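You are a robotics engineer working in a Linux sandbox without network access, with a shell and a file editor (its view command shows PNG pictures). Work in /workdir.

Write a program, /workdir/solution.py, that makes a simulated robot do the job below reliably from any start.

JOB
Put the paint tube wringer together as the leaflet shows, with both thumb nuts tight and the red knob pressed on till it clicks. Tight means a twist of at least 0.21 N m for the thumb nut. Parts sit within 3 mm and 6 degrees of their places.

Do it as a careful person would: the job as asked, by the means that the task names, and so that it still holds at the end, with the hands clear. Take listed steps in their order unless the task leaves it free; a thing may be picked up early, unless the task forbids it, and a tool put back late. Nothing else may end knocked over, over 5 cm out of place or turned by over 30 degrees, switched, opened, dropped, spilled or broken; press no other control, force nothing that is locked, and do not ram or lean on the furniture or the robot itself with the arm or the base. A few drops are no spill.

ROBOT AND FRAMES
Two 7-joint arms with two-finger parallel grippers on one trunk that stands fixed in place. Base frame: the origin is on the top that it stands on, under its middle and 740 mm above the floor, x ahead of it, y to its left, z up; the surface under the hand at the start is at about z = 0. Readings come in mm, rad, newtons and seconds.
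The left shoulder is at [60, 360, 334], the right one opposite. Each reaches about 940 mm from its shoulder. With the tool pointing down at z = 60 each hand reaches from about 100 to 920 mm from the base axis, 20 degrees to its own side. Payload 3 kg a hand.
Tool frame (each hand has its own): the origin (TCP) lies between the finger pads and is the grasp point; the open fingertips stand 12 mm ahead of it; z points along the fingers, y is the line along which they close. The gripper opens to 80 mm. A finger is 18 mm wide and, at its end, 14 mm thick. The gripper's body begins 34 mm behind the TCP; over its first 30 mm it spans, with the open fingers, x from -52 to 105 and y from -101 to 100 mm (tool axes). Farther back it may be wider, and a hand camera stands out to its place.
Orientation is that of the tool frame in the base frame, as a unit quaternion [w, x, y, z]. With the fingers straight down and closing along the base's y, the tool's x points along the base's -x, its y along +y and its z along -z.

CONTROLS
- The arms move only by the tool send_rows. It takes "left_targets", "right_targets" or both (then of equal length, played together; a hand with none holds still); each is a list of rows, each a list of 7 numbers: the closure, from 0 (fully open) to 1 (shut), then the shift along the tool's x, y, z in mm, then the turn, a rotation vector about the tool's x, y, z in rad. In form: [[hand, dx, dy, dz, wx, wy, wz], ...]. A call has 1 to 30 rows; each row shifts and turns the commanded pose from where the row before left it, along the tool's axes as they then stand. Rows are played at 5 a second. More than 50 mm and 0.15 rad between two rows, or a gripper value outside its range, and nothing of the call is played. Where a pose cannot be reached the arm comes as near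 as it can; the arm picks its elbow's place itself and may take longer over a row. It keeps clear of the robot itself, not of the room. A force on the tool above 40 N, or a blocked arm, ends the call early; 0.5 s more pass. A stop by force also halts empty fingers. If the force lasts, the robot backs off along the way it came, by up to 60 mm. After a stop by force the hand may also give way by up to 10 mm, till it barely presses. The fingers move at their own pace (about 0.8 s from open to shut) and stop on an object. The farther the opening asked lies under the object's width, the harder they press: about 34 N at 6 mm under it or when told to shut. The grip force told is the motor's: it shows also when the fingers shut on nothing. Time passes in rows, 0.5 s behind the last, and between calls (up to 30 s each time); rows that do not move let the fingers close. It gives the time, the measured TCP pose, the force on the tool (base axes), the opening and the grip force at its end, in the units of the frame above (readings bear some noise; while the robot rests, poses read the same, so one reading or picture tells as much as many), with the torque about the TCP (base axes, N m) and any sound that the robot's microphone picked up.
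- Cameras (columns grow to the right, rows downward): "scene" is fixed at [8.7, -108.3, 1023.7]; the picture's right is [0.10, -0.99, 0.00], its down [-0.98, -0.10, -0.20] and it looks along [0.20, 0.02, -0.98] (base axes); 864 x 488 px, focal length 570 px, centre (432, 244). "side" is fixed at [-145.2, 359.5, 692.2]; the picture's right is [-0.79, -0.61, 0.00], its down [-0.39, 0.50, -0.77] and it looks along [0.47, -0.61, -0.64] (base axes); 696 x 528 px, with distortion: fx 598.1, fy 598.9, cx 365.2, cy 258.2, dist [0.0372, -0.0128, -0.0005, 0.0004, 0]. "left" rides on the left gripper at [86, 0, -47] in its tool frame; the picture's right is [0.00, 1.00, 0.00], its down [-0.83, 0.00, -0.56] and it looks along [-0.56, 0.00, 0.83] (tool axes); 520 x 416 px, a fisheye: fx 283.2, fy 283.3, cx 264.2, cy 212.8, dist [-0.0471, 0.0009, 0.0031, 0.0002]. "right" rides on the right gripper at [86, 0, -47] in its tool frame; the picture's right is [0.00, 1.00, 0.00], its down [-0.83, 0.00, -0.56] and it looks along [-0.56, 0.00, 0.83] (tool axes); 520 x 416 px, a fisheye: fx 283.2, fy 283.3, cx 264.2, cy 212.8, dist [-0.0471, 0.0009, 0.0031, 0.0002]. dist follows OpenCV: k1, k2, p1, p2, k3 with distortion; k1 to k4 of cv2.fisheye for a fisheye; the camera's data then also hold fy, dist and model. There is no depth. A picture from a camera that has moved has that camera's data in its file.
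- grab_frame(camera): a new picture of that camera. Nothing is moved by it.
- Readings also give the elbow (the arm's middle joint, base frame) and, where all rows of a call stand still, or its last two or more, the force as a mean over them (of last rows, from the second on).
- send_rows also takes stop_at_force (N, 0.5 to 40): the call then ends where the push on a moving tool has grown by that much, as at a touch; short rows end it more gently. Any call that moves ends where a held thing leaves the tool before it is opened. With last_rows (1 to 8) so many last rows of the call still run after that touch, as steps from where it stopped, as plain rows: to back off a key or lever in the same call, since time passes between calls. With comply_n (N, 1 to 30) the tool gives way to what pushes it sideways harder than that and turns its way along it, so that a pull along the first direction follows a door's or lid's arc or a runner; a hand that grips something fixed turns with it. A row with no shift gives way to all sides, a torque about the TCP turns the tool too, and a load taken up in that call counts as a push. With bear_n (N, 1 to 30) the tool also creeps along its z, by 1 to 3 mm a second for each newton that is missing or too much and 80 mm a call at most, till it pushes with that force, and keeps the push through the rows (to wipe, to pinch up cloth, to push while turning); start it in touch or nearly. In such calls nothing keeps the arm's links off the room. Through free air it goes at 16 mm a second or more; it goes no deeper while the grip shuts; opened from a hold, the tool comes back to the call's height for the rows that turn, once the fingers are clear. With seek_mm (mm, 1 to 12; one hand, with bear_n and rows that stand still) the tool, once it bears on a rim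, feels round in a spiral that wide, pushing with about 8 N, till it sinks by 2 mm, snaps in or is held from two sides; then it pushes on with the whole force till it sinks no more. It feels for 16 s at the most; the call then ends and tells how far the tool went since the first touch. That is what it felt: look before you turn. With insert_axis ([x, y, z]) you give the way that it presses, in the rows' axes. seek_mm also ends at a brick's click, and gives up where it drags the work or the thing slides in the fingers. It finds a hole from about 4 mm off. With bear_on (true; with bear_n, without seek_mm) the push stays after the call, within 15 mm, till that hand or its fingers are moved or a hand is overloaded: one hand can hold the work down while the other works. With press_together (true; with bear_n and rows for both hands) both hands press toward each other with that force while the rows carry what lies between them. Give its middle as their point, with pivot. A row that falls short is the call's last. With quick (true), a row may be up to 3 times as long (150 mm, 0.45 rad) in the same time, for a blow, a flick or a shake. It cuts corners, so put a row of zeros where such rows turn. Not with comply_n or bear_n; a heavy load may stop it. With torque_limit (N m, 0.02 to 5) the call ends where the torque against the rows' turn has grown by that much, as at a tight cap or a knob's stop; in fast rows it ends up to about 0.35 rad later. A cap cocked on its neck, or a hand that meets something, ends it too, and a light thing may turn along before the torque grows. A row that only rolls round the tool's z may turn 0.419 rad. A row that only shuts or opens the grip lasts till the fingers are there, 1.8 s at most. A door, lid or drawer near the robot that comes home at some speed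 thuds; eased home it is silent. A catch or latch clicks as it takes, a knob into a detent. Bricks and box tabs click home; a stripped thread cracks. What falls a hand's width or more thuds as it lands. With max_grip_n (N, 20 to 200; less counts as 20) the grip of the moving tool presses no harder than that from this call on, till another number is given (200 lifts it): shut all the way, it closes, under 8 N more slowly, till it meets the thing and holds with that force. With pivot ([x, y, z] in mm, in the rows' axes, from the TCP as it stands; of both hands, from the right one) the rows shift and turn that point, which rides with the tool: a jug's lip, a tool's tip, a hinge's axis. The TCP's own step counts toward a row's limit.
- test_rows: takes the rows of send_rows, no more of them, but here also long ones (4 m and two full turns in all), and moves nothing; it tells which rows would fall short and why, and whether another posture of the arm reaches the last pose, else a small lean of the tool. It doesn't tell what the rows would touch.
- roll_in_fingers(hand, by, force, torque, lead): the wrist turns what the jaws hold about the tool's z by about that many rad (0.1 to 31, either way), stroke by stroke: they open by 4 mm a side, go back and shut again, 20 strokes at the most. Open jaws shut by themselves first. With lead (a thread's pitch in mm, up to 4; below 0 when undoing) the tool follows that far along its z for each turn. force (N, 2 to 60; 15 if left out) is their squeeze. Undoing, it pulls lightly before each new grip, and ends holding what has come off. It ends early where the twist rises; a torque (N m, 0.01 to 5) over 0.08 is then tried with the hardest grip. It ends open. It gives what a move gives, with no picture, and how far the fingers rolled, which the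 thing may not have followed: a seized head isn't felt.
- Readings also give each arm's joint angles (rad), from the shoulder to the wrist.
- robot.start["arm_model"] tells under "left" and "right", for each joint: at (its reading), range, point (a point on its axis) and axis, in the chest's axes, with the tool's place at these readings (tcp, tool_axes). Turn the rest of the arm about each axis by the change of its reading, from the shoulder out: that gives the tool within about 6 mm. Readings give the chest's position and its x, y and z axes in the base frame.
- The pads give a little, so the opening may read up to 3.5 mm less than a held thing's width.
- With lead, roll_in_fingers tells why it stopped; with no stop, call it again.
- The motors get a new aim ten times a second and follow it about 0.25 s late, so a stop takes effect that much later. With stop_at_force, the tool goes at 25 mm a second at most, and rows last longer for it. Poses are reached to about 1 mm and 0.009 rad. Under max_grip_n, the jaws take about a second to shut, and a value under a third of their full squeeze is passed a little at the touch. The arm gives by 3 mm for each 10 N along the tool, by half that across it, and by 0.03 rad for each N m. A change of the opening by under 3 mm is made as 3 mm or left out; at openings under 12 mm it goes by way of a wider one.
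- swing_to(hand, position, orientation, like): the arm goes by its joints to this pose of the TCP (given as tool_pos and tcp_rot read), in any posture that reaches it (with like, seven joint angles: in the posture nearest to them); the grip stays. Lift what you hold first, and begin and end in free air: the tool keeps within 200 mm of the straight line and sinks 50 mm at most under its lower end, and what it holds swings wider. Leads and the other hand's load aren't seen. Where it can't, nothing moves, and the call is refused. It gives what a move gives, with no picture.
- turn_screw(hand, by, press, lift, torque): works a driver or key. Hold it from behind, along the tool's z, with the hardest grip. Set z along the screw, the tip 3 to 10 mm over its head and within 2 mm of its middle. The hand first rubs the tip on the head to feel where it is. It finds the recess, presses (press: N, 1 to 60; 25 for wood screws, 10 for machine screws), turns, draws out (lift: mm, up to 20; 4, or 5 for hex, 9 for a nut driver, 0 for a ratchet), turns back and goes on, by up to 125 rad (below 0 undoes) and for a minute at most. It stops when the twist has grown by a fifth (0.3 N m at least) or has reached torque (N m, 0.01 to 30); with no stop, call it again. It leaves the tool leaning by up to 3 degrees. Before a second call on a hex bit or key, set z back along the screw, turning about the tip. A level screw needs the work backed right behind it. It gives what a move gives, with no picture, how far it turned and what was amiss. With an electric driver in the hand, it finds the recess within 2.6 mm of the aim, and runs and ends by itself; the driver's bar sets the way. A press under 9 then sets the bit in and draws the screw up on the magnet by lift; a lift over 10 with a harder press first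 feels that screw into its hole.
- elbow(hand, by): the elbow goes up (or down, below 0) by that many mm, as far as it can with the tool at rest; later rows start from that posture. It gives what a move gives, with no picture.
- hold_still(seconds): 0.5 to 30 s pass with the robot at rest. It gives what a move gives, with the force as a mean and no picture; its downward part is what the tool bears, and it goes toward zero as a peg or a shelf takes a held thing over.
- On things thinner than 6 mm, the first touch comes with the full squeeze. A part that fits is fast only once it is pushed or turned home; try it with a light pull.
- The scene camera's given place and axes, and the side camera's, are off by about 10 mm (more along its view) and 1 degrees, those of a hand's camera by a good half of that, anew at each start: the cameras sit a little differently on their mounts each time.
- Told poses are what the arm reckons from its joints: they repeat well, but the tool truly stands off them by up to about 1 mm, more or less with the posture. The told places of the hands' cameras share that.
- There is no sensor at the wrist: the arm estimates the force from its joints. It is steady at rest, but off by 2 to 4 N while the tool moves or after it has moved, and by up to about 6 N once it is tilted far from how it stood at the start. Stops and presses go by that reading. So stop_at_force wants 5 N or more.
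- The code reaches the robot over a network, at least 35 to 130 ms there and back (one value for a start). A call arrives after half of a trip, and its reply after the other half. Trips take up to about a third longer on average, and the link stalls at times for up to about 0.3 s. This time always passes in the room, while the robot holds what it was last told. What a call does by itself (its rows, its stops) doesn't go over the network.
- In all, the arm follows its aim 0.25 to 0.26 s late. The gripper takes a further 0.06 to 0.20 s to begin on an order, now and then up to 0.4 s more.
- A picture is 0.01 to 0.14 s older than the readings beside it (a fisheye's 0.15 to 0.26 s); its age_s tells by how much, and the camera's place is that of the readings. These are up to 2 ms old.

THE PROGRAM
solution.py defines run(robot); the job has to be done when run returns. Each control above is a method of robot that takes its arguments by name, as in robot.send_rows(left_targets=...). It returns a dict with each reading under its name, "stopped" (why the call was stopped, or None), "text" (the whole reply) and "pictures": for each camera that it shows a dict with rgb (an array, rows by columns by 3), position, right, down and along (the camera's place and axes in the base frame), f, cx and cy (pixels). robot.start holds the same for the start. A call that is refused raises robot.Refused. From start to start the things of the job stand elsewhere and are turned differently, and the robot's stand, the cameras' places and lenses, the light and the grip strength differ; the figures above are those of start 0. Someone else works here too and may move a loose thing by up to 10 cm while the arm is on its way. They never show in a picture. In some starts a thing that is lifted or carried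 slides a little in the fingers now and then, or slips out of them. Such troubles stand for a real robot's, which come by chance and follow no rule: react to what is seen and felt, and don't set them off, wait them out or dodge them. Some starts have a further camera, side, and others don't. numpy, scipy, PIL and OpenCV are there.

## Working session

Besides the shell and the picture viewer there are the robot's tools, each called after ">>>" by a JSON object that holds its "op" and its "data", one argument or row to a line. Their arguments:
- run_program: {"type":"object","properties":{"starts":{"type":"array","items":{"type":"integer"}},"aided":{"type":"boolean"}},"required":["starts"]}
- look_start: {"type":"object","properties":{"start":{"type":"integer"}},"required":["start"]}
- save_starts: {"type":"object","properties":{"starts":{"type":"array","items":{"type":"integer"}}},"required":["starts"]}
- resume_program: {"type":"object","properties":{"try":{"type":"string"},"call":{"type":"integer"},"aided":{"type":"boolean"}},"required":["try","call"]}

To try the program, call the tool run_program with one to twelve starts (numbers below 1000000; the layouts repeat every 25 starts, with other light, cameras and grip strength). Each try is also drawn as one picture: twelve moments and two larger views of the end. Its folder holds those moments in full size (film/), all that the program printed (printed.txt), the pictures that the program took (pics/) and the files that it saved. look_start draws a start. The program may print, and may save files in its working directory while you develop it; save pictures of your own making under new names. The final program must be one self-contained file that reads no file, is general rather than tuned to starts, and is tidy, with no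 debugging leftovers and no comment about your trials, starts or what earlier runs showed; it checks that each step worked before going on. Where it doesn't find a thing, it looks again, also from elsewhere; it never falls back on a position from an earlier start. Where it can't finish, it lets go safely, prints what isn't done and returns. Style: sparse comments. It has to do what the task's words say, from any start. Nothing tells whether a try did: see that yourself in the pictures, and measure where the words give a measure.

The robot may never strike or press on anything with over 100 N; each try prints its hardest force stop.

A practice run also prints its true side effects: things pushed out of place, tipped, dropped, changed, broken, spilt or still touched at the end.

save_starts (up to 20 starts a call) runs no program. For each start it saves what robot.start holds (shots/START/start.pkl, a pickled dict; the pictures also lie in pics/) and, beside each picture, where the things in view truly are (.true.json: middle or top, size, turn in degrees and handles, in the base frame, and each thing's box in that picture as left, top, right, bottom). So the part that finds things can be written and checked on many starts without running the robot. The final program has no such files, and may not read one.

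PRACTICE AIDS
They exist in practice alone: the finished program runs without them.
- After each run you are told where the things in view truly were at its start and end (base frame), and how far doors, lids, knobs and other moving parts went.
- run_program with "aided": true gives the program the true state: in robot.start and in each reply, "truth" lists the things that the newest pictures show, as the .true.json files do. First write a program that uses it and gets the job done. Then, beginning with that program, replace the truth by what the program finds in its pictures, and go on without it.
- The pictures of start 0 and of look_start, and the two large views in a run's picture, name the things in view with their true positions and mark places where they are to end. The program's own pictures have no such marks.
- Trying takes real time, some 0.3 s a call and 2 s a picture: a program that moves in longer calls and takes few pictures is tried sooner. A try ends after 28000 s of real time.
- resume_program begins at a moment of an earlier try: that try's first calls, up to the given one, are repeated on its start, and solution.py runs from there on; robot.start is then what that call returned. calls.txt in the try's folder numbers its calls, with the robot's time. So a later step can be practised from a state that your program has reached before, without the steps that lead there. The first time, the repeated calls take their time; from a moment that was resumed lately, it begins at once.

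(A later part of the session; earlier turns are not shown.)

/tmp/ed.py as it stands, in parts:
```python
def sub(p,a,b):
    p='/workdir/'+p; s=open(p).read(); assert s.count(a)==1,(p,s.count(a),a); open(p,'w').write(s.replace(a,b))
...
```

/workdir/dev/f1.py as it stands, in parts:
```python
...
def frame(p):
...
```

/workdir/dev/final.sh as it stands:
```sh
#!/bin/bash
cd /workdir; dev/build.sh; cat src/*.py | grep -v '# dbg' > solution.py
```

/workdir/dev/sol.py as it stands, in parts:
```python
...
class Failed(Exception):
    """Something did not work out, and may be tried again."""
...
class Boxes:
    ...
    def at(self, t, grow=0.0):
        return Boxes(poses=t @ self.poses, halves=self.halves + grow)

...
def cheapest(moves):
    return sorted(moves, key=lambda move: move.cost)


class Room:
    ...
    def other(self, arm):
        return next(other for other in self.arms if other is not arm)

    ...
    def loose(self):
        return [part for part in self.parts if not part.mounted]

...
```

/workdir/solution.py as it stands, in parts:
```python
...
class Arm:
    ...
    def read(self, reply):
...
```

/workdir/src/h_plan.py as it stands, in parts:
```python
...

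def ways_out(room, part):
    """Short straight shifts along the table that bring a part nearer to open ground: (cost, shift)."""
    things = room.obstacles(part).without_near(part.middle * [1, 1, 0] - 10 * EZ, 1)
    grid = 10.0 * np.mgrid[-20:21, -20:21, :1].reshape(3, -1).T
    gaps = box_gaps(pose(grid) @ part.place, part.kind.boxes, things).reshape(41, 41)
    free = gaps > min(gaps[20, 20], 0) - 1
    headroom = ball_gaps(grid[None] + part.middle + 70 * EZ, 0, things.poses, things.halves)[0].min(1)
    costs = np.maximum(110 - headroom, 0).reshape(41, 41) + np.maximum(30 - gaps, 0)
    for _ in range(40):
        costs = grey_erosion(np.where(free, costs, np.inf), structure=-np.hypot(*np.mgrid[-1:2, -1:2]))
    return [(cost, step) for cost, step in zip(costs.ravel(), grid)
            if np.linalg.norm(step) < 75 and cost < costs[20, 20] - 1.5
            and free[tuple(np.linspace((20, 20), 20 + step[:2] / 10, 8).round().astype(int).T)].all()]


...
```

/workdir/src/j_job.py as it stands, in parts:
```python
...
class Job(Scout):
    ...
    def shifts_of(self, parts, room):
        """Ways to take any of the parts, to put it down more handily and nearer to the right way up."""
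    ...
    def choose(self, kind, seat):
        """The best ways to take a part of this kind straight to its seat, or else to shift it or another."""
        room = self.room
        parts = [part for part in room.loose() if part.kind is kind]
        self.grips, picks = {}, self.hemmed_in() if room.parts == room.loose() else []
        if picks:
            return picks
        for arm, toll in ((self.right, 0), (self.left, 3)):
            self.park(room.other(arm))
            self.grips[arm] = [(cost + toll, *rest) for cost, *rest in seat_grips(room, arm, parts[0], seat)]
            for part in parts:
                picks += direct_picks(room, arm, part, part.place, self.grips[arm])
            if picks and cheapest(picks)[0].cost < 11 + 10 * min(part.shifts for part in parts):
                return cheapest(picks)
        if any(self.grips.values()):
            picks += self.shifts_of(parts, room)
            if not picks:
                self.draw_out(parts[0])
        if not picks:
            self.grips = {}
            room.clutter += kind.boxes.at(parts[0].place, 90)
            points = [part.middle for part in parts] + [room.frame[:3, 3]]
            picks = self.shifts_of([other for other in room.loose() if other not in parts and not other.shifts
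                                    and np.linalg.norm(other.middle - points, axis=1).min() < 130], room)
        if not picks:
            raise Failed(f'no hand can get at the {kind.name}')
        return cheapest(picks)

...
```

```bash
cd /workdir && python3 - <<'EOF'
import sys; sys.path.insert(0,'/tmp')
from ed import sub
sub('src/j_job.py','''        if not picks:
            self.grips = {}
            room.clutter += kind.boxes.at(parts[0].place, 90)
            points = [part.middle for part in parts] + [room.frame[:3, 3]]
            picks = self.shifts_of([other for other in room.loose() if other not in parts and not other.shifts
                                    and np.linalg.norm(other.middle - points, axis=1).min() < 130], room)
        if not picks:
            raise Failed(f'no hand can get at the {kind.name}')
        return cheapest(picks)
''','''        return cheapest(picks) or self.make_room(parts)

    def make_room(self, parts):
        """Ways to take another part from beside these, or from beside the frame."""
        room, kind, self.grips = self.room, parts[0].kind, {}
        room.clutter += kind.boxes.at(parts[0].place, 90)
        points = [part.middle for part in parts] + [room.frame[:3, 3]]
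        for reach in (130, 220):
            picks = self.shifts_of([other for other in room.loose() if other not in parts and not other.shifts
                                    and np.linalg.norm(other.middle - points, axis=1).min() < reach], room)
            if picks:
                return picks
        raise Failed(f'no hand can get at the {kind.name}')
''')
EOF
cat src/i_survey.py
```

```text
# ---------------------------------------------------------------- getting about and looking round

LENS_SPREAD = [4, 4, 6, 0.6, 0.6, 0.6]
SWEEP = [(-50, 300, -90), (0, 300, -90), (50, 300, -90), (50, 300, 90), (0, 300, 90), (-50, 300, 90)]
SEARCH_ORDER = (LONG_ROLLER, SHORT_ROLLER, KNOB, BRIDGE, GUIDE, BLOCK, NUT)
FAINT, LIKELY, SURE, CERTAIN, CLEAR = 0.3, 0.45, 0.55, 0.66, 0.75


class Scout:
    def __init__(self, robot):
        self.robot = robot
        self.right, self.left = Arm(robot, 'right'), Arm(robot, 'left')
        self.room = Room([self.right, self.left])
        self.random = np.random.default_rng(0)
        self.tumbled, self.dismissed = set(), []
        self.focus = self.right.tool[:3, 3]

    def pause(self):
        reply = self.robot.hold_still(seconds=0.5)
        for arm in self.room.arms:
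            arm.read(reply)

    def look(self, arm):
        self.pause()
        return View(self.robot.grab_frame(camera=arm.side)['pictures'][arm.side], arm, self.room.other(arm))

    def travel(self, arm, moves):
        """Takes the arm to the start of one of the moves, in a posture from which it can go through with it."""
        space = self.room.space(arm)
        for move in moves[:4]:
            tried = []
            for q in move.postures:
                if len(tried) == 3 or any(np.abs(q - other).max() < 0.5 for other in tried):
                    continue
                tried.append(q)
                route = space.route(arm.q, q, arm.held is not None, self.random)
                if (route is not None and all(arm.swing(waypoint) for waypoint in route[:-1])
                        and arm.swing(q, move.path[0]) and (len(move.path) == 1 or arm.can_follow(move.path[1:]))):
                    return move
                print('  [no way]', route is None, end=' ')  # dbg
        raise Failed(f'the {arm.side} arm found no way')

    def go_to_any(self, arm, choices):
        self.travel(arm, feasible(self.room.space(arm), [Move(cost, [tool], arm.q) for cost, tool in choices], 3, 8))

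    def view_of(self, arm, point, yaw, distance, blockers):
        """Goes to see a point from above, with the hand turned by about this yaw."""
        blockers = blockers + arm.links().without_near(arm.tool[:3, 3], 250)
        choices = []
        for turned, lean, further in product(range(-180, 180, 30), (0, 15, -20, -40), (0, 50)):
            tool = grip(point, yaw + turned, lean, distance + further)
            if not blockers.hide(point[None], carry(tool, CAMERA_AT))[0]:
                choices.append((max(lean / 8, -lean / 20) + further / 25 + abs(turned) / 15, tool))
        self.go_to_any(arm, choices)
        return self.look(arm)

    def views_of(self, arm, point, yaws, distance=130, blockers=None):
        views, blockers = [], blockers or self.room.things().without_near(point, 8)
        for yaw in yaws:
            with contextlib.suppress(Failed):
                views.append(self.view_of(arm, point, yaw, distance, blockers))
        return views

    def park(self, arm):
        side = 1 if arm is self.left else -1
        if apart(arm.tool, arm.parked)[0] > 5:
            self.go_to_any(arm, [(abs(bearing - 40) / 20 + abs(yaw) / 90,
                                  pose(arm.chain.foot) @ spin(EZ, side * bearing) @ grip((330, 0, 420), yaw, 0, 0))
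                                 for bearing in (40, 20, 0) for yaw in (0, 45, -45)])
            arm.parked = arm.tool

    def sweep(self, stations):
        views, foot = [], pose(self.right.chain.foot)
        for bearing, radius, yaw in stations:
            with contextlib.suppress(Failed):
                self.go_to_any(self.right, [
                    (cost, foot @ spin(EZ, bearing + offset) @ grip((radius, 0, height), yaw, -12, 0))
                    for cost, offset, height in ((0, 0, 305), (2, 0, 340), (4, -0.2 * bearing, 340))])
                views.append(self.look(self.right))
        return views

    def random_sweep(self):
        return self.sweep([(bearing + self.random.uniform(-12, 12), self.random.uniform(280, 400),
                            self.random.choice([-140, -90, -45, 0, 45, 90, 140])) for bearing in range(-75, 76, 30)])

    def survey(self):
        # Straight up first, since the fingers may be behind something tall.
        for arm, height in ((self.right, 345), (self.left, 390)):
            arm.move(shift(z=max(0, height - arm.tool[2, 3])) @ arm.tool)
        self.park(self.left)
        views = self.sweep(SWEEP)
        for tries_left in (2, 1, 0):
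            try:
                self.find_table(views)
                self.find_leaflet(views)
                views += self.find_frame(views)
                break
            except Failed:
                if not tries_left:
                    raise
                views += self.random_sweep()
        self.find_table(views)
        self.find_leaflet(views)
        self.search(views)

    def find_table(self, views):
        chart = Chart(views, Boxes(), (-200, 900, -1200, self.room.span[3]), 0)
        bare = cv2.morphologyEx((chart.blend('table') > 0.7).astype(np.uint8), cv2.MORPH_OPEN, np.ones((15, 15)))
        xs, ys = (chart.corner[axis] + CELL * np.flatnonzero(bare.sum(axis) * CELL > 100) for axis in (0, 1))
        if not len(xs) or not len(ys):
            raise Failed('the table was not found')
        self.room.span = (xs[0], xs[-1] - 10, ys[0] + 10, self.room.span[3])

    def find_leaflet(self, views):
        """The leaflet stands on the table like a tent; its foot shows as a long straight end of the bare top."""
        room = self.room
        chart = Chart(views, Boxes(), (200, room.span[1] - 90, room.span[2], room.span[3] + 200), 0)
        covered = chart.blend('grey') * ~chart.bare()
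        strip = np.array([(0, -210), (40, -210), (40, 210), (0, 210)])
        found = [guess for guess in chart.search(covered, [strip], range(-30, 31, 2), 0.15, 3)
                 if guess[1, 3] < room.span[3] - 100]
        if found:
            place, score = judge(LEAFLET_SHAPE, found[0], views, Boxes(), (15, 30, 1, 0.3, 2, 5), 20)
            print('leaflet', round(score, 2), place[:2, 3].round(), round(heading(place)))  # dbg
            room.leaflet = place if score > 0.25 else None

    def find_frame(self, views):
        room = self.room
        chart = Chart(views, room.things(), room.field(), 8)
        plate = FRAME_SHAPE.solids[0].corners[:, :2] - FRAME_SHAPE.middle[:2]
        for guess in chart.search(chart.blend('blue'), [plate], range(-90, 90, 5), 0.3, 2):
            room.frame = guess @ shift(*-FRAME_SHAPE.middle[:2])
            with contextlib.suppress(Failed):
                return self.calibrate(self.right)
        room.frame = None
        raise Failed('the frame was not found')

    def calibrate(self, arm):
        """Fits the way the arm's camera sits on its mount, and with the first camera the frame's place."""
        room, middle = self.room, shift(*FRAME_SHAPE.middle[:2])
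        views = self.views_of(arm, carry(room.frame, FRAME_SHAPE.middle), (90, 0, -90, 180), blockers=room.fixtures())
        if len(views) < 2:
            raise Failed(f'the {arm.side} camera cannot get over the frame')
        blockers, results = room.things(frame=False), []
        for attempt in range(24):
            scatter = self.random.normal(size=8) * [3, 3, 5, 0, 0, 0, 4, 4] * (attempt > 0)
            turned = (0, 0, 180, 0, 90, -90)[attempt % 6] * (arm is self.right)
            arm.lens = nudge(scatter[:6])
            place = guess = room.frame @ middle @ shift(*scatter[6:]) @ spin(EZ, turned) @ inverse(middle)
            for reach in (20, 10, 6):
                place, share = fit(FRAME_SHAPE, place, views, blockers, (15, 15, 0.7, 0.3, 0.3, 20), reach,
                                   expected=guess, lens_spread=LENS_SPREAD)
            results.append((share, place, arm.lens))
            if share > 0.62:
                break
        share, place, arm.lens = max(results, key=lambda result: result[0])
        print(f'{arm.side} camera fitted, share {share:.2f}', attempt, step_of(arm.lens).round(3), place[:3, 3].round(1), round(heading(place), 2))  # dbg
        if share < 0.45:
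            raise Failed(f'the {arm.side} camera does not make out the frame')
        arm.calibrated = True
        if arm is self.right:
            room.frame = place
        return views

    def missing(self):
        needed, known = [kind for kind, _ in STEPS], [part.kind for part in self.room.parts]
        return [kind for kind in SEARCH_ORDER for _ in range(needed.count(kind) - known.count(kind))]

    def refresh(self, views):
        """Brings the places of the loose parts up to date, and forgets those that are seen to be gone."""
        room = self.room
        for part in room.loose():
            kind, blockers = part.kind, room.things(part)
            near = [view for view in nearest(views, part.middle, blockers)
                    if np.linalg.norm(view.camera[:3, 3] - part.middle) < 330
                    and view.shows(kind.shape, part.place, blockers)]
            if near:
                place, score = locate(kind.shape, part.place, near, blockers, square(6), 8)
                if score > (LIKELY if max(apart(place, part.place)) < 4 else CERTAIN):
                    self.note(part, place)
                else:
                    print('  gone:', kind.name, round(score, 2))  # dbg
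                    room.parts.remove(part)
                    room.clutter += kind.boxes.at(part.place)

    def search(self, views):
        """Finds the parts that are missing, looking on from elsewhere if need be."""
        self.room.surveyed = False
        for lap in range(3):
            if (lap or not views) and self.missing():
                views = views[-12:] + self.random_sweep()
            for kind in self.missing():
                self.find_part(kind, views, lap > 0 or kind in self.tumbled, lap > 0)
        self.room.surveyed = True

    def find_part(self, kind, views, any_rest, raised):
        room = self.room
        rests = [kind.stocked] + [rest for _, rest in kind.rests if any_rest and rest is not kind.stocked]
        holders = kind not in IN_HOLDERS
        things, taken = room.things(), room.things(frame=False, holders=holders and not any_rest)
        floors = [(0, room.field())] + [(height, np.repeat(middle, 2) + square(100))
                                        for height, middle in room.ledges() if raised]
        found = [(Part(kind, place), score) for (height, span), rest in product(floors, rests)
                 for place, score in detect(kind, shift(z=height) @ rest, views, things, span) if score > FAINT]
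        found = [(part, score) for part, score in found if part.overlap(taken) < (0.4 if any_rest else 0.15)]

        def promise(candidate):
            part, score = candidate
            letdowns = sum(np.linalg.norm(part.middle - point) < 20 for other, point in self.dismissed if other is kind)
            distance = min(np.linalg.norm(part.middle - view.camera[:3, 3]) for view in views)
            return score - 0.2 * letdowns - any_rest * distance / 1000

        print(kind.name, [(round(float(score), 2), *part.middle[:2].round().tolist()) for part, score in sorted(found, key=promise)[::-1][:3]])  # dbg
        for _ in range(3):
            if not found:
                return
            part, score = max(found, key=promise)
            point = part.middle
            if score < CERTAIN or any_rest:
                part.place, score = self.examine(kind, point, rests, any_rest)
            if score > SURE and part.overlap(room.things(holders=holders)) < 0.15:
                room.parts.append(part)
                return self.note(part, part.place)
            self.dismissed.append((kind, point))
            found = [(other, score) for other, score in found if np.linalg.norm(other.middle - point) > 20]

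    def examine(self, kind, point, rests, may_lean):
        """Looks closely from three sides to tell in which rest, and where exactly, a part lies."""
        room, shape = self.room, kind.shape
        views, blockers = self.views_of(self.right, point, (50, -70, 170), 85), room.things(holders=False)
        heights = [0] + [height for height, middle in room.ledges() if np.abs(point[:2] - middle).max() < 80]

        def best(guesses, spread):
            guesses = [shift(*(point - carry(guess, shape.middle))[:2]) @ guess for guess in guesses]
            results = [identify(kind, guess, views, blockers, 13, spread) for guess in guesses]
            print('  examined', [round(float(score), 2) for _, score in results])  # dbg
            return max(results, key=lambda result: result[1])

        place, score = best([shift(z=height) @ rest for height, rest in product(heights, rests)], RESTING)
        if may_lean and FAINT < score < CLEAR:
            leaning, better = best([shape.grounded(spin(axis, angle) @ rest) for (_, rest), axis, angle
                                    in product(kind.rests, (EX, EY), (-28, -12, 12, 28))], LEANING)
            if better > max(CERTAIN, score + 0.1):
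                return leaning, better
        return place, score

    def note(self, part, place):
        room, height = self.room, place[2, 3]
        part.place = place
        level = shift(*place[:3, 3]) @ spin(EZ, heading(place))
        if part.kind is LONG_ROLLER and 22 < height < 27:
            room.cradle = level @ shift(-28)
        elif part.kind is SHORT_ROLLER and 22 < height < 27 and room.cradle is not None:
            room.cradle = level @ spin(EZ, 180 * (level[:3, 0] @ room.cradle[:3, 0] < 0)) @ shift(28)
        elif part.kind is KNOB and 26 < height < 32:
            room.chock = level
```

```bash
cd /workdir && grep -n "^def .*(" src/h_plan.py | head -30; grep -n "ways_out\|way_out" src/h_plan.py; sed -i 's/ways_out(/escapes(/' src/h_plan.py && rm -f dev/sabotage.txt dev/resume.txt && dev/final.sh && python3 /tmp/unused.py; awk 'length>120' solution.py; python3 -m pyflakes solution.py 2>/dev/null; python3 -c "import ast;ast.parse(open('solution.py').read())"; wc -l solution.py; grep -n "open(\|dbg\|truth" solution.py; cp solution.py /tmp/final_v3.py
```

```text
12:def cheapest(moves):
97:def feasible(space, moves, count=1, least=1.0):
126:def seat_moves(room, arm, part, seat, hold, width, least=1.0):
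133:def seat_grips(room, arm, part, seat):
143:def pick_move(cost, place, hold, near, lift, **purpose):
147:def direct_picks(room, arm, part, place, grips):
161:def set_downs(kind, rest, holds, tilts):
168:def put_moves(room, arm, part, rest, hold, width, near):
178:def pinch_picks(room, arm, part, rest, pinch, opening, random, count=5000):
216:def shift_picks(room, arm, part, rest, random):
227:def ways_out(room, part):
242:def drag_moves(room, arm, part, random, count=200):
227:def ways_out(room, part):
246:    for cost, step in ways_out(room, part):
unused def run
shadows drag_moves leans
2124 solution.py
```

>>> {"op": "run_program", "data": {
  "starts": [7000,7102,7204,7306,7408,7510,7612,7714,7816,7918,8021,8123]
}}

```text
start 7000: the program ran to its end; ended at 1560 s after 715 calls; force stops 0; side effects: none; picture: runs/066_start7000/film.png
truly, at the start (base frame, mm): long axle roller middle [159.0, -7.0, 24.0], turned 14.0 degrees; short axle roller middle [103.0, -12.0, 24.0], turned 14.0 degrees; brass pressure block middle [270.0, -48.0, 9.0], turned -101.0 degrees; brass pressure block middle [119.0, -491.0, 9.0], turned -95.0 degrees; bridge plate middle [265.0, -318.0, 4.0], turned -62.0 degrees; tube guide middle [134.0, -217.0, 8.0], turned 179.0 degrees; thumb nut middle [376.0, -203.0, 8.0], turned 109.0 degrees; thumb nut middle [419.0, -491.0, 8.0], turned -48.0 degrees; red hand knob middle [397.0, -75.0, 29.0], turned 119.0 degrees; wringer leaflet middle [568.0, -96.0, 133.0], turned -89.0 degrees; wheel chock middle [391.0, -63.0, 12.0], turned -61.0 degrees
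truly, at the end (base frame, mm): long axle roller middle [311.0, -160.0, 44.0], turned 0.0 degrees; short axle roller middle [310.0, -150.0, 67.0], turned -180.0 degrees; brass pressure block middle [310.0, -105.0, 81.0], turned -90.0 degrees; brass pressure block middle [126.0, -431.0, 9.0], turned -95.0 degrees; bridge plate middle [550.0, -449.0, 4.0], turned 150.0 degrees; tube guide middle [250.0, 127.0, 8.0], turned 0.0 degrees; thumb nut middle [375.0, -324.0, 8.0], turned 107.0 degrees; thumb nut middle [419.0, -491.0, 8.0], turned -48.0 degrees; red hand knob middle [321.0, 34.0, 23.0], turned -121.0 degrees; pink mold half middle [306.0, 608.0, 13.0], turned -87.0 degrees; wooden wedge middle [255.0, 528.0, 8.0], turned -87.0 degrees; blue mold half middle [216.0, 608.0, 10.0], turned -87.0 degrees; pressure plate middle [399.0, 555.0, 5.0], turned -92.0 degrees; wooden wedge middle [255.0, 484.0, 8.0], turned -94.0 degrees
the brass block is not between the fingers; looking again
no hand can get at the brass block; looking again
no hand can get at the brass block; looking again
no hand can get at the brass block; looking again
no hand can get at the brass block; looking again
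no hand can get at the brass block; looking again
no hand can get at the brass block; looking again
no hand can get at the brass block; looking again
no hand can get at the brass block; looking again
no hand can get at the brass block; looking again
no hand can get at the brass block; looking again
no hand can get at the brass block; looking again
no hand can get at the brass block; looking again
no hand can get at the brass block; looking again
no hand can get at the brass block; looking again
no hand can get at the brass block; looking again
Stopped, since the brass block could not be mounted. Not done: brass block, bridge plate, thumb nut, thumb nut, tube guide, red knob

start 7102: the program ran to its end; ended at 1397 s after 651 calls; force stops 0; side effects: none; picture: runs/066_start7102/film.png
truly, at the start (base frame, mm): long axle roller middle [147.0, -140.0, 24.0], turned -4.0 degrees; short axle roller middle [92.0, -127.0, 24.0], turned -4.0 degrees; brass pressure block middle [300.0, -120.0, 9.0], turned -53.0 degrees; brass pressure block middle [300.0, -489.0, 9.0], turned -82.0 degrees; bridge plate middle [375.0, -446.0, 4.0], turned -103.0 degrees; tube guide middle [377.0, -605.0, 8.0], turned -170.0 degrees; thumb nut middle [370.0, -285.0, 8.0], turned -160.0 degrees; thumb nut middle [257.0, -341.0, 8.0], turned -86.0 degrees; red hand knob middle [342.0, -42.0, 29.0], turned 91.0 degrees; wringer leaflet middle [546.0, -292.0, 133.0], turned -85.0 degrees; wheel chock middle [342.0, -29.0, 12.0], turned -89.0 degrees
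truly, at the end (base frame, mm): long axle roller middle [310.0, -259.0, 44.0], turned 0.0 degrees; short axle roller middle [310.0, -250.0, 68.0], turned 0.0 degrees; brass pressure block middle [310.0, -205.0, 81.0], turned -90.0 degrees; brass pressure block middle [310.0, -295.0, 81.0], turned -90.0 degrees; bridge plate middle [310.0, -249.0, 95.0], turned -90.0 degrees; tube guide middle [267.0, -250.0, 58.0], turned 91.0 degrees; thumb nut middle [327.0, -205.0, 106.0], turned 118.0 degrees; thumb nut middle [293.0, -295.0, 106.0], turned 140.0 degrees; red hand knob middle [311.0, -316.0, 44.0], turned 180.0 degrees; pressure plate middle [399.0, 455.0, 5.0], turned -92.0 degrees
the brass block is not between the fingers; looking again
the right arm was stopped: stopped (right hand): the held thing left the tool; the commanded pose is now the measured one; looking again
the bridge plate slipped out of the fingers; looking again
the thumb nut slipped out of the fingers; looking again
The wringer is put together.

start 7204: the program ran to its end; ended at 1237 s after 540 calls; force stops 0; side effects: none; picture: runs/066_start7204/film.png
truly, at the start (base frame, mm): long axle roller middle [196.0, -173.0, 24.0], turned 33.0 degrees; short axle roller middle [144.0, -196.0, 24.0], turned 33.0 degrees; brass pressure block middle [391.0, -554.0, 9.0], turned 71.0 degrees; brass pressure block middle [49.0, -524.0, 9.0], turned -97.0 degrees; bridge plate middle [245.0, -569.0, 4.0], turned -128.0 degrees; tube guide middle [75.0, -760.0, 8.0], turned -52.0 degrees; thumb nut middle [219.0, -699.0, 8.0], turned 62.0 degrees; thumb nut middle [82.0, -634.0, 8.0], turned 104.0 degrees; red hand knob middle [403.0, -140.0, 29.0], turned 81.0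 degrees; wheel chock middle [405.0, -127.0, 12.0], turned -99.0 degrees
truly, at the end (base frame, mm): long axle roller middle [310.0, -359.0, 44.0], turned -1.0 degrees; short axle roller middle [310.0, -350.0, 67.0], turned -180.0 degrees; brass pressure block middle [310.0, -305.0, 81.0], turned -90.0 degrees; brass pressure block middle [310.0, -395.0, 81.0], turned 90.0 degrees; bridge plate middle [310.0, -351.0, 95.0], turned 90.0 degrees; tube guide middle [267.0, -350.0, 58.0], turned 90.0 degrees; thumb nut middle [327.0, -305.0, 106.0], turned -171.0 degrees; thumb nut middle [293.0, -395.0, 106.0], turned 160.0 degrees; red hand knob middle [310.0, -416.0, 44.0], turned 0.0 degrees; wringer leaflet middle [544.0, -453.0, 133.0], turned -92.0 degrees; pink mold half middle [306.0, 408.0, 13.0], turned -87.0 degrees
the brass block is not between the fingers; looking again
The wringer is put together.

start 7306: the program ran to its end; ended at 1203 s after 602 calls; force stops 0; side effects: none; picture: runs/066_start7306/film.png
truly, at the start (base frame, mm): long axle roller middle [206.0, -208.0, 24.0], turned 22.0 degrees; short axle roller middle [151.0, -221.0, 24.0], turned 22.0 degrees; brass pressure block middle [277.0, -471.0, 9.0], turned -88.0 degrees; brass pressure block middle [363.0, -263.0, 9.0], turned 167.0 degrees; bridge plate middle [206.0, -557.0, 4.0], turned -80.0 degrees; tube guide middle [339.0, -646.0, 8.0], turned 135.0 degrees; thumb nut middle [201.0, -715.0, 8.0], turned -100.0 degrees; thumb nut middle [190.0, -408.0, 8.0], turned 143.0 degrees; red hand knob middle [356.0, -133.0, 29.0], turned 125.0 degrees; wringer leaflet middle [537.0, -314.0, 133.0], turned -90.0 degrees; wheel chock middle [349.0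, -123.0, 12.0], turned -55.0 degrees
truly, at the end (base frame, mm): long axle roller middle [310.0, -359.0, 44.0], turned 0.0 degrees; short axle roller middle [310.0, -350.0, 67.0], turned 0.0 degrees; brass pressure block middle [310.0, -395.0, 81.0], turned -90.0 degrees; brass pressure block middle [310.0, -305.0, 81.0], turned -90.0 degrees; bridge plate middle [309.0, -351.0, 95.0], turned -90.0 degrees; tube guide middle [267.0, -350.0, 58.0], turned -90.0 degrees; thumb nut middle [327.0, -305.0, 106.0], turned 59.0 degrees; thumb nut middle [293.0, -395.0, 106.0], turned -95.0 degrees; red hand knob middle [310.0, -416.0, 44.0], turned 180.0 degrees; mold board middle [310.0, 580.0, 45.0], turned -90.0 degrees; green funnel middle [390.0, 767.0, 27.0], turned -90.0 degrees; pink mold half middle [306.0, 408.0, 13.0], turned -87.0 degrees; long mold wall middle [236.0, 767.0, 24.0], turned -90.0 degrees
the bridge plate is not between the fingers; looking again
The wringer is put together.

start 7408: the program ran to its end; ended at 1236 s after 612 calls; force stops 0; side effects: none; picture: runs/066_start7408/film.png
truly, at the start (base frame, mm): long axle roller middle [241.0, -11.0, 24.0], turned 30.0 degrees; short axle roller middle [188.0, -32.0, 24.0], turned 30.0 degrees; brass pressure block middle [247.0, -372.0, 9.0], turned -83.0 degrees; brass pressure block middle [247.0, -157.0, 9.0], turned -2.0 degrees; bridge plate middle [210.0, -471.0, 4.0], turned -96.0 degrees; tube guide middle [401.0, -280.0, 8.0], turned 178.0 degrees; thumb nut middle [142.0, -223.0, 8.0], turned -171.0 degrees; thumb nut middle [199.0, -648.0, 8.0], turned 152.0 degrees; red hand knob middle [362.0, -133.0, 29.0], turned 100.0 degrees; wringer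 leaflet middle [588.0, -313.0, 133.0], turned -87.0 degrees; wheel chock middle [360.0, -120.0, 12.0], turned -80.0 degrees
truly, at the end (base frame, mm): long axle roller middle [310.0, -259.0, 44.0], turned -1.0 degrees; short axle roller middle [310.0, -250.0, 67.0], turned 180.0 degrees; brass pressure block middle [310.0, -295.0, 81.0], turned 90.0 degrees; brass pressure block middle [310.0, -205.0, 81.0], turned -90.0 degrees; bridge plate middle [310.0, -249.0, 95.0], turned -90.0 degrees; tube guide middle [267.0, -250.0, 58.0], turned 90.0 degrees; thumb nut middle [293.0, -295.0, 106.0], turned -56.0 degrees; thumb nut middle [327.0, -205.0, 106.0], turned -152.0 degrees; red hand knob middle [309.0, -316.0, 44.0], turned 179.0 degrees; pink mold half middle [306.0, 508.0, 13.0], turned -87.0 degrees; mold board middle [310.0, 680.0, 45.0], turned -90.0 degrees; blue mold half middle [216.0, 508.0, 10.0], turned -87.0 degrees; pressure plate middle [399.0, 455.0, 5.0], turned -92.0 degrees; wooden wedge middle [255.0, 428.0, 8.0], turned -87.0 degrees
the long roller does not go in; trying again
The wringer is put together.

start 7510: the program ran to its end; ended at 1092 s after 516 calls; force stops 0; side effects: none; picture: runs/066_start7510/film.png
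truly, at the start (base frame, mm): long axle roller middle [184.0, -133.0, 24.0], turned -35.0 degrees; short axle roller middle [144.0, -93.0, 24.0], turned -35.0 degrees; brass pressure block middle [418.0, -176.0, 9.0], turned -140.0 degrees; brass pressure block middle [328.0, -341.0, 9.0], turned -156.0 degrees; bridge plate middle [281.0, -483.0, 4.0], turned -73.0 degrees; tube guide middle [321.0, -618.0, 8.0], turned 12.0 degrees; thumb nut middle [233.0, -338.0, 8.0], turned 89.0 degrees; thumb nut middle [192.0, -397.0, 8.0], turned -138.0 degrees; red hand knob middle [376.0, -26.0, 29.0], turned 109.0 degrees; wringer leaflet middle [597.0, -260.0, 133.0], turned -96.0 degrees; wheel chock middle [371.0, -14.0, 12.0], turned -71.0 degrees
truly, at the end (base frame, mm): long axle roller middle [310.0, -259.0, 44.0], turned 0.0 degrees; short axle roller middle [310.0, -250.0, 68.0], turned 180.0 degrees; brass pressure block middle [310.0, -205.0, 81.0], turned -90.0 degrees; brass pressure block middle [310.0, -295.0, 81.0], turned -90.0 degrees; bridge plate middle [311.0, -250.0, 95.0], turned 90.0 degrees; tube guide middle [267.0, -250.0, 58.0], turned -90.0 degrees; thumb nut middle [293.0, -295.0, 106.0], turned 162.0 degrees; thumb nut middle [327.0, -205.0, 106.0], turned 125.0 degrees; red hand knob middle [311.0, -316.0, 44.0], turned -180.0 degrees; pink mold half middle [306.0, 508.0, 13.0], turned -87.0 degrees; mold board middle [310.0, 680.0, 45.0], turned -90.0 degrees; blue mold half middle [216.0, 508.0, 10.0], turned -87.0 degrees; pressure plate middle [399.0, 455.0, 5.0], turned -92.0 degrees; wooden wedge middle [255.0, 428.0, 8.0], turned -87.0 degrees
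The wringer is put together.

start 7612: the program ran to its end; ended at 1362 s after 618 calls; force stops 0; side effects: none; picture: runs/066_start7612/film.png
truly, at the start (base frame, mm): long axle roller middle [271.0, -219.0, 24.0], turned -3.0 degrees; short axle roller middle [215.0, -207.0, 24.0], turned -3.0 degrees; brass pressure block middle [157.0, -613.0, 9.0], turned -60.0 degrees; brass pressure block middle [173.0, -290.0, 9.0], turned 152.0 degrees; bridge plate middle [333.0, -563.0, 4.0], turned -87.0 degrees; tube guide middle [405.0, -408.0, 8.0], turned -131.0 degrees; thumb nut middle [215.0, -648.0, 8.0], turned -25.0 degrees; thumb nut middle [252.0, -806.0, 8.0], turned 164.0 degrees; red hand knob middle [263.0, -111.0, 29.0], turned 82.0 degrees; wringer leaflet middle [577.0, -292.0, 133.0], turned -90.0 degrees; wheel chock middle [265.0, -98.0, 12.0], turned -98.0 degrees
truly, at the end (base frame, mm): long axle roller middle [310.0, -359.0, 44.0], turned 0.0 degrees; short axle roller middle [310.0, -349.0, 67.0], turned 180.0 degrees; brass pressure block middle [310.0, -305.0, 81.0], turned 90.0 degrees; brass pressure block middle [310.0, -394.0, 81.0], turned 90.0 degrees; bridge plate middle [310.0, -350.0, 95.0], turned 90.0 degrees; tube guide middle [268.0, -350.0, 58.0], turned -90.0 degrees; thumb nut middle [293.0, -395.0, 106.0], turned -11.0 degrees; thumb nut middle [327.0, -305.0, 106.0], turned 92.0 degrees; red hand knob middle [310.0, -416.0, 44.0], turned 0.0 degrees
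the right arm was stopped: stopped (right hand): the held thing left the tool; the commanded pose is now the measured one; trying again
the brass block slipped out of the fingers; looking again
the bridge plate is not between the fingers; looking again
the right arm was stopped: stopped (right hand): the held thing left the tool; the commanded pose is now the measured one; trying again
the thumb nut slipped out of the fingers; looking again
The wringer is put together.

start 7714: the program ran to its end; ended at 1100 s after 495 calls; force stops 1, the hardest at 40 N; side effects: none; picture: runs/066_start7714/film.png
truly, at the start (base frame, mm): long axle roller middle [231.0, -30.0, 24.0], turned -3.0 degrees; short axle roller middle [176.0, -17.0, 24.0], turned -3.0 degrees; brass pressure block middle [386.0, -154.0, 9.0], turned 172.0 degrees; brass pressure block middle [210.0, -393.0, 9.0], turned -121.0 degrees; bridge plate middle [394.0, -438.0, 4.0], turned -89.0 degrees; tube guide middle [191.0, -232.0, 8.0], turned -49.0 degrees; thumb nut middle [303.0, -506.0, 8.0], turned 160.0 degrees; thumb nut middle [309.0, -584.0, 8.0], turned 51.0 degrees; red hand knob middle [415.0, -44.0, 29.0], turned 60.0 degrees; wheel chock middle [421.0, -33.0, 12.0], turned -120.0 degrees; wringer leaflet middle [587.0, -339.0, 133.0], turned -84.0 degrees
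truly, at the end (base frame, mm): long axle roller middle [310.0, -259.0, 44.0], turned 1.0 degrees; short axle roller middle [310.0, -250.0, 67.0], turned 0.0 degrees; brass pressure block middle [310.0, -295.0, 81.0], turned -90.0 degrees; brass pressure block middle [310.0, -205.0, 81.0], turned 90.0 degrees; bridge plate middle [311.0, -250.0, 95.0], turned -90.0 degrees; tube guide middle [267.0, -250.0, 58.0], turned -89.0 degrees; thumb nut middle [293.0, -295.0, 106.0], turned -161.0 degrees; thumb nut middle [327.0, -205.0, 106.0], turned 106.0 degrees; red hand knob middle [311.0, -316.0, 44.0], turned 180.0 degrees; pink mold half middle [306.0, 508.0, 13.0], turned -87.0 degrees; blue mold half middle [216.0, 508.0, 10.0], turned -87.0 degrees; pressure plate middle [399.0, 455.0, 5.0], turned -92.0 degrees; wooden wedge middle [255.0, 428.0, 8.0], turned -87.0 degrees
the long roller does not go in; trying again
The wringer is put together.

start 7816: the program ran to its end; ended at 1357 s after 639 calls; force stops 0; side effects: none; picture: runs/066_start7816/film.png
truly, at the start (base frame, mm): long axle roller middle [266.0, -135.0, 24.0], turned -11.0 degrees; short axle roller middle [213.0, -115.0, 24.0], turned -11.0 degrees; brass pressure block middle [288.0, -443.0, 9.0], turned -7.0 degrees; brass pressure block middle [292.0, -253.0, 9.0], turned -139.0 degrees; bridge plate middle [290.0, -591.0, 4.0], turned -78.0 degrees; tube guide middle [406.0, -278.0, 8.0], turned -114.0 degrees; thumb nut middle [380.0, -483.0, 8.0], turned 132.0 degrees; thumb nut middle [168.0, -439.0, 8.0], turned 116.0 degrees; red hand knob middle [363.0, -141.0, 29.0], turned 120.0 degrees; wringer leaflet middle [584.0, -254.0, 133.0], turned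 -96.0 degrees; wheel chock middle [356.0, -130.0, 12.0], turned -60.0 degrees
truly, at the end (base frame, mm): long axle roller middle [310.0, -359.0, 44.0], turned -1.0 degrees; short axle roller middle [310.0, -350.0, 67.0], turned 180.0 degrees; brass pressure block middle [310.0, -305.0, 81.0], turned -90.0 degrees; brass pressure block middle [310.0, -395.0, 81.0], turned 90.0 degrees; bridge plate middle [310.0, -349.0, 95.0], turned -90.0 degrees; tube guide middle [267.0, -350.0, 58.0], turned 90.0 degrees; thumb nut middle [327.0, -305.0, 106.0], turned 167.0 degrees; thumb nut middle [293.0, -395.0, 106.0], turned -131.0 degrees; red hand knob middle [309.0, -416.0, 44.0], turned 2.0 degrees; mold board middle [310.0, 580.0, 45.0], turned -90.0 degrees; pink mold half middle [306.0, 408.0, 13.0], turned -87.0 degrees; long mold wall middle [236.0, 767.0, 24.0], turned -90.0 degrees
the right arm was stopped: stopped (right hand): the held thing left the tool; the commanded pose is now the measured one; looking again
the brass block may not lie as it was put down; looking again
the right arm was stopped: stopped (right hand): the held thing left the tool; the commanded pose is now the measured one; trying again
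the tube guide slipped out of the fingers; looking again
The wringer is put together.

start 7918: the program ran to its end; ended at 2507 s after 1294 calls; force stops 1, the hardest at 40 N; side effects: none; picture: runs/066_start7918/film.png
truly, at the start (base frame, mm): long axle roller middle [216.0, -140.0, 24.0], turned -17.0 degrees; short axle roller middle [165.0, -115.0, 24.0], turned -17.0 degrees; brass pressure block middle [170.0, -562.0, 9.0], turned 50.0 degrees; brass pressure block middle [107.0, -251.0, 9.0], turned 176.0 degrees; bridge plate middle [359.0, -397.0, 4.0], turned -60.0 degrees; tube guide middle [396.0, -235.0, 8.0], turned 36.0 degrees; thumb nut middle [319.0, -600.0, 8.0], turned -151.0 degrees; thumb nut middle [332.0, -549.0, 8.0], turned -174.0 degrees; red hand knob middle [378.0, -55.0, 29.0], turned 127.0 degrees; wringer leaflet middle [585.0, -253.0, 133.0], turned -83.0 degrees; wheel chock middle [370.0, -45.0, 12.0], turned -53.0 degrees
truly, at the end (base frame, mm): long axle roller middle [310.0, -259.0, 44.0], turned 0.0 degrees; short axle roller middle [310.0, -250.0, 68.0], turned -180.0 degrees; brass pressure block middle [310.0, -205.0, 81.0], turned 90.0 degrees; brass pressure block middle [310.0, -295.0, 81.0], turned 90.0 degrees; bridge plate middle [406.0, -257.0, 9.0], turned -8.0 degrees; tube guide middle [346.0, -441.0, 8.0], turned 55.0 degrees; thumb nut middle [319.0, -600.0, 8.0], turned -151.0 degrees; thumb nut middle [332.0, -549.0, 8.0], turned -174.0 degrees; red hand knob middle [378.0, -55.0, 29.0], turned 127.0 degrees; pink mold half middle [306.0, 508.0, 13.0], turned -87.0 degrees; blue mold half middle [216.0, 508.0, 10.0], turned -87.0 degrees; pressure plate middle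 [399.0, 455.0, 5.0], turned -92.0 degrees; wooden wedge middle [255.0, 428.0, 8.0], turned -87.0 degrees
the brass block slipped out of the fingers; looking again
the brass block may not lie as it was put down; looking again
the brass block may not lie as it was put down; looking again
the brass block may not lie as it was put down; looking again
the brass block may not lie as it was put down; looking again
the brass block may not lie as it was put down; looking again
the bridge plate slipped out of the fingers; looking again
the right arm was stopped: stopped (right hand): the held thing left the tool; the commanded pose is now the measured one; trying again
the bridge plate slipped out of the fingers; looking again
the bridge plate had to be drawn into the open; looking again
the left arm found no way; looking again
the left arm found no way; looking again
the right hand met something on its way; looking again
the fingers did not close well on the bridge plate; looking again
the bridge plate had to be drawn into the open; looking again
the left arm found no way; looking again
the right hand met something on its way; looking again
the right hand met something on its way; looking again
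the right hand met something on its way; looking again
the right hand met something on its way; looking again
the right hand met something on its way; looking again
the right hand met something on its way; looking again
the right hand met something on its way; looking again
the fingers did not close well on the bridge plate; looking again
the fingers did not close well on the bridge plate; looking again
the fingers did not close well on the bridge plate; looking again
Stopped, since the bridge plate could not be mounted. Not done: bridge plate, thumb nut, thumb nut, tube guide, red knob

start 8021: the program ran to its end; ended at 1240 s after 584 calls; force stops 1, the hardest at 40 N; side effects: none; picture: runs/066_start8021/film.png
truly, at the start (base frame, mm): long axle roller middle [213.0, -277.0, 24.0], turned -21.0 degrees; short axle roller middle [164.0, -248.0, 24.0], turned -21.0 degrees; brass pressure block middle [141.0, -155.0, 9.0], turned 84.0 degrees; brass pressure block middle [355.0, -338.0, 9.0], turned 43.0 degrees; bridge plate middle [241.0, -649.0, 4.0], turned -110.0 degrees; tube guide middle [341.0, -578.0, 8.0], turned 168.0 degrees; thumb nut middle [39.0, -603.0, 8.0], turned 166.0 degrees; thumb nut middle [331.0, -384.0, 8.0], turned -4.0 degrees; red hand knob middle [306.0, -228.0, 29.0], turned 86.0 degrees; wringer leaflet middle [495.0, -486.0, 133.0], turned -89.0 degrees; wheel chock middle [307.0, -215.0, 12.0], turned -94.0 degrees
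truly, at the end (base frame, mm): long axle roller middle [260.0, -409.0, 44.0], turned -180.0 degrees; short axle roller middle [260.0, -400.0, 68.0], turned 0.0 degrees; brass pressure block middle [260.0, -355.0, 81.0], turned -90.0 degrees; brass pressure block middle [260.0, -445.0, 81.0], turned -90.0 degrees; bridge plate middle [260.0, -400.0, 95.0], turned -90.0 degrees; tube guide middle [217.0, -400.0, 58.0], turned -90.0 degrees; thumb nut middle [243.0, -445.0, 106.0], turned -26.0 degrees; thumb nut middle [277.0, -355.0, 106.0], turned -123.0 degrees; red hand knob middle [260.0, -466.0, 44.0], turned -180.0 degrees; wringer leaflet middle [495.0, -486.0, 133.0], turned -89.0 degrees; mold board middle [260.0, 530.0, 45.0], turned -90.0 degrees
the right arm was stopped: stopped (right hand): the held thing left the tool; the commanded pose is now the measured one; trying again
the thumb nut slipped out of the fingers; looking again
The wringer is put together.

start 8123: the program ran to its end; ended at 1098 s after 538 calls; force stops 1, the hardest at 40 N; side effects: none; picture: runs/066_start8123/film.png
truly, at the start (base frame, mm): long axle roller middle [242.0, -111.0, 24.0], turned 13.0 degrees; short axle roller middle [185.0, -114.0, 24.0], turned 13.0 degrees; brass pressure block middle [253.0, -659.0, 9.0], turned 178.0 degrees; brass pressure block middle [208.0, -534.0, 9.0], turned 160.0 degrees; bridge plate middle [351.0, -525.0, 4.0], turned -121.0 degrees; tube guide middle [255.0, -778.0, 8.0], turned -76.0 degrees; thumb nut middle [334.0, -646.0, 8.0], turned 33.0 degrees; thumb nut middle [184.0, -485.0, 8.0], turned 57.0 degrees; red hand knob middle [341.0, -156.0, 29.0], turned 97.0 degrees; wringer leaflet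 middle [583.0, -302.0, 133.0], turned -93.0 degrees; wheel chock middle [339.0, -143.0, 12.0], turned -83.0 degrees
truly, at the end (base frame, mm): long axle roller middle [310.0, -359.0, 44.0], turned 0.0 degrees; short axle roller middle [310.0, -350.0, 67.0], turned 0.0 degrees; brass pressure block middle [311.0, -305.0, 81.0], turned -90.0 degrees; brass pressure block middle [310.0, -395.0, 81.0], turned 90.0 degrees; bridge plate middle [311.0, -349.0, 95.0], turned -90.0 degrees; tube guide middle [267.0, -350.0, 58.0], turned 90.0 degrees; thumb nut middle [327.0, -305.0, 106.0], turned -115.0 degrees; thumb nut middle [293.0, -395.0, 106.0], turned 104.0 degrees; red hand knob middle [310.0, -416.0, 44.0], turned 179.0 degrees; pink mold half middle [306.0, 408.0, 13.0], turned -87.0 degrees
the brass block is not between the fingers; looking again
The wringer is put together.
```

```bash
cd /workdir && ls -d runs/0[45-6]*_start*/state3.pkl | awk -F'start|/' '{ if ($3%25==0 || $3%25==18) print }'; ls runs/066_start7918 runs/066_start7918/pics | head -20; ls runs/066_start7918/pics | wc -l; cat src/b_kin.py
```

```text
runs/041_start25/state3.pkl
runs/041_start43/state3.pkl
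runs/061_start6000/state3.pkl
runs/061_start6018/state3.pkl
runs/066_start7918:
calls.txt
film
film.png
pics
printed.txt
solution.py

runs/066_start7918/pics:
000_left.json
000_left.png
000_right.json
000_right.png
000_scene.json
000_scene.png
000_side.json
000_side.png
012_right.json
012_right.png
015_right.json
408
# ---------------------------------------------------------------- kinematics

def angle_about(axis, a, b):
    return np.arctan2(np.cross(a, b) @ axis, (a * b).sum(-1) - (a @ axis) * (b @ axis))


def two_turns(outer, inner, a, b, branch):
    """Angles about two crossing axes that together take vector a to vector b."""
    c, normal = outer @ inner, np.cross(outer, inner)
    u = (c * (a @ inner) - b @ outer) / (c * c - 1)
    v = (c * (b @ outer) - a @ inner) / (c * c - 1)
    w = branch * np.sqrt(((a * a).sum(-1) - u * u - v * v - 2 * u * v * c) / (normal @ normal))
    middle = u[:, None] * outer + v[:, None] * inner + w[:, None] * normal
    return angle_about(outer, middle, b), angle_about(inner, a, middle)


class Chain:
    """One arm's joints, and the balls that stand for its links."""

    def __init__(self, start, side):
        model = start['arm_model'][side]
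        chest = pose(start['chest position'], np.array(start['chest axes']).T)
        self.rest = np.array(model['at'])
        self.low, self.high = np.array(model['range']).T
        self.points = carry(chest, model['point'])
        self.axes = np.array(model['axis']) @ chest[:3, :3].T
        self.axes /= np.linalg.norm(self.axes, axis=1)[:, None]
        self.tool = chest @ pose(model['tcp'], Rotation.from_matrix(np.array(model['tool_axes']).T).as_matrix())
        self.shoulder = self.points[1]
        self.foot = self.shoulder * [1, 1, 0]

        hand = 1 if side == 'right' else -1
        shoulder, elbow, wrist = self.points[[1, 3, 5]]
        across, bend, tilt = hand * self.axes[[1, 3, 5]]
        upper = (self.points[2] - shoulder) / np.linalg.norm(self.points[2] - shoulder)
        fore = self.axes[4] * np.sign(self.axes[4] @ (wrist - elbow))
        balls = [(0, self.foot + (2.5, 6.5 * hand, z), 95) for z in (50, 72, 95, 118)]
        balls += [(1, shoulder - z * EZ - y * across, 58) for z, y in ((130, 0), (85, 30), (45, 55), (0, 72), (0, 25))]
        balls += [(2, shoulder + z * upper + y * across, 58)
                  for z, y in ((0, 72), (0, 25), (50, 55), (100, 25), (150, 0), (200, 0))]
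        balls += [(3, shoulder + 255 * upper + 20 * bend, 66), (3, elbow + 55 * bend, 62), (4, elbow - 55 * bend, 62)]
        balls += [(5, wrist - z * fore + y * tilt, r) for z, y, r in (
            (330, -20, 66), (270, 0, 60), (215, 10, 58), (165, 50, 45), (115, 80, 38), (65, 85, 40), (0, 75, 54))]
        balls += [(6, wrist, 56)] + [(6, carry(self.tool, (0, 0, -z)), 56) for z in (165, 205, 245)]
        self.ball_link, self.ball_at, self.ball_radius = (np.array(column) for column in zip(*balls))
        self.trunk = np.flatnonzero(self.ball_link <= 2)
        self.upper = self.trunk[self.ball_link[self.trunk] > 0]
        self.far = np.flatnonzero(self.ball_link >= 5)[-7:]

    def links(self, q):
        out = [np.broadcast_to(np.eye(4), q.shape[:-1] + (4, 4))]
        for i, (point, axis) in enumerate(zip(self.points, self.axes)):
            rotation = turn(axis, q[..., i] - self.rest[i])
            out.append(out[-1] @ pose(point - rotation @ point, rotation))
        return np.stack(out, -3)

    def forward(self, q):
        return self.links(q)[..., 7, :, :] @ self.tool

    def balls(self, links):
        links = links[..., self.ball_link, :, :]
        return rotate(links[..., :3, :3], self.ball_at) + links[..., :3, 3]

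    def margin(self, q):
        return np.minimum(q - self.low, self.high - q).min(-1)

    def postures(self, target, spacing=0.06):
        """All joint sets that reach a tool pose, for a row of angles of the last joint."""
        last = np.arange(self.low[6], self.high[6], spacing)
        wrist_branch, shoulder_branch = np.repeat([[1, 1, -1, -1], [1, -1, 1, -1]], len(last), axis=1)
        d7 = np.tile(last, 4) - self.rest[6]
        (shoulder, elbow, wrist), axes = self.points[[1, 3, 5]], self.axes
        motion, unroll = target @ inverse(self.tool), turn(axes[6], -d7)
        outer = motion[:3, :3] @ unroll
        reach = shoulder - carry(motion, unroll @ (wrist - self.points[6]) + self.points[6])
        fore, upper = wrist - elbow, shoulder - elbow
        bent = angle_about(axes[3], upper, fore)
        with np.errstate(invalid='ignore'):
            a, b = np.linalg.norm(fore), np.linalg.norm(upper)
            cosine = (a * a + b * b - (reach ** 2).sum(-1)) / (2 * a * b)
            d4 = np.sign(bent) * np.arccos(cosine) - bent
            unbend = turn(axes[3], -d4)
            d5, d6 = two_turns(axes[4], axes[5], rotate(outer.transpose(0, 2, 1), reach), unbend @ upper - fore,
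                               wrist_branch)
            inner = outer @ turn(axes[5], -d6) @ turn(axes[4], -d5) @ unbend
            d1, d2 = two_turns(axes[0], axes[1], np.tile(axes[2], (len(d7), 1)), inner @ axes[2], shoulder_branch)
            d3 = angle_about(axes[2], axes[3], turn(axes[1], -d2) @ turn(axes[0], -d1) @ inner @ axes[3])
            middle = (self.low + self.high) / 2
            q = np.stack([d1, d2, d3, d4, d5, d6, d7], -1) + self.rest
            q = (q - middle + np.pi) % (2 * np.pi) - np.pi + middle
            return q[self.margin(q) > 0]

    def approach(self, q, positions, rotation=None):
        """One step of least joint motion toward tool positions, and toward a rotation if one is given.
        A joint that meets its limit stays there."""
        links = self.links(q)
        tool = links[:, 7] @ self.tool
        axes = rotate(links[:, 1:, :3, :3], self.axes)
        points = rotate(links[:, 1:, :3, :3], self.points) + links[:, 1:, :3, 3]
        jacobian, error = np.cross(axes, tool[:, None, :3, 3] - points) / 300, (positions - tool[:, :3, 3]) / 300
        if rotation is not None:
            jacobian = np.concatenate([jacobian, axes], -1)
            error = np.c_[error, rotvec(rotation @ tool[:, :3, :3].transpose(0, 2, 1))]
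        step, free = np.zeros_like(q), np.ones_like(q)
        for _ in range(3):
            usable, left = jacobian * free[..., None], error - (step[:, None] @ jacobian)[:, 0]
            gram = usable.transpose(0, 2, 1) @ usable + 1e-5 * np.eye(error.shape[1])
            wanted = q + step + rotate(usable, np.linalg.solve(gram, left[..., None])[..., 0])
            step = np.clip(wanted, self.low, self.high) - q
            free *= (wanted > self.low) & (wanted < self.high)
            if free.all():
                break
        return q + step

    def follow(self, q, poses):
        """Joint sets along a row of tool poses, as the arm itself goes."""
        out = []
        for target in poses:
            for _ in range(2):
                q = self.approach(q, target[:3, 3], target[:3, :3])
            out.append(q)
        return np.stack(out, 1)

    def arc(self, start, goal, height, bow):
        """Joint waypoints near the straight line in joint space that carry the tool along at about a height."""
        fractions = np.array([[0.15], [0.38], [0.62], [0.85]])
        q, ends = start + fractions * (goal - start), self.forward(np.array([start, goal]))[:, :3, 3]
        points = ends[0] + (1.2 * fractions - 0.1) * (ends[1] - ends[0])
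        points[:, 2] = np.maximum(points[:, 2], height)
        outward = (points - self.foot) * [1, 1, 0]
        points += bow * np.sin(np.pi * fractions) * outward / np.linalg.norm(outward, axis=1)[:, None]
        for _ in range(8):
            q = np.clip(q + np.clip(self.approach(q, points) - q, -0.2, 0.2), self.low + 0.04, self.high - 0.04)
        return [*q, goal]
```

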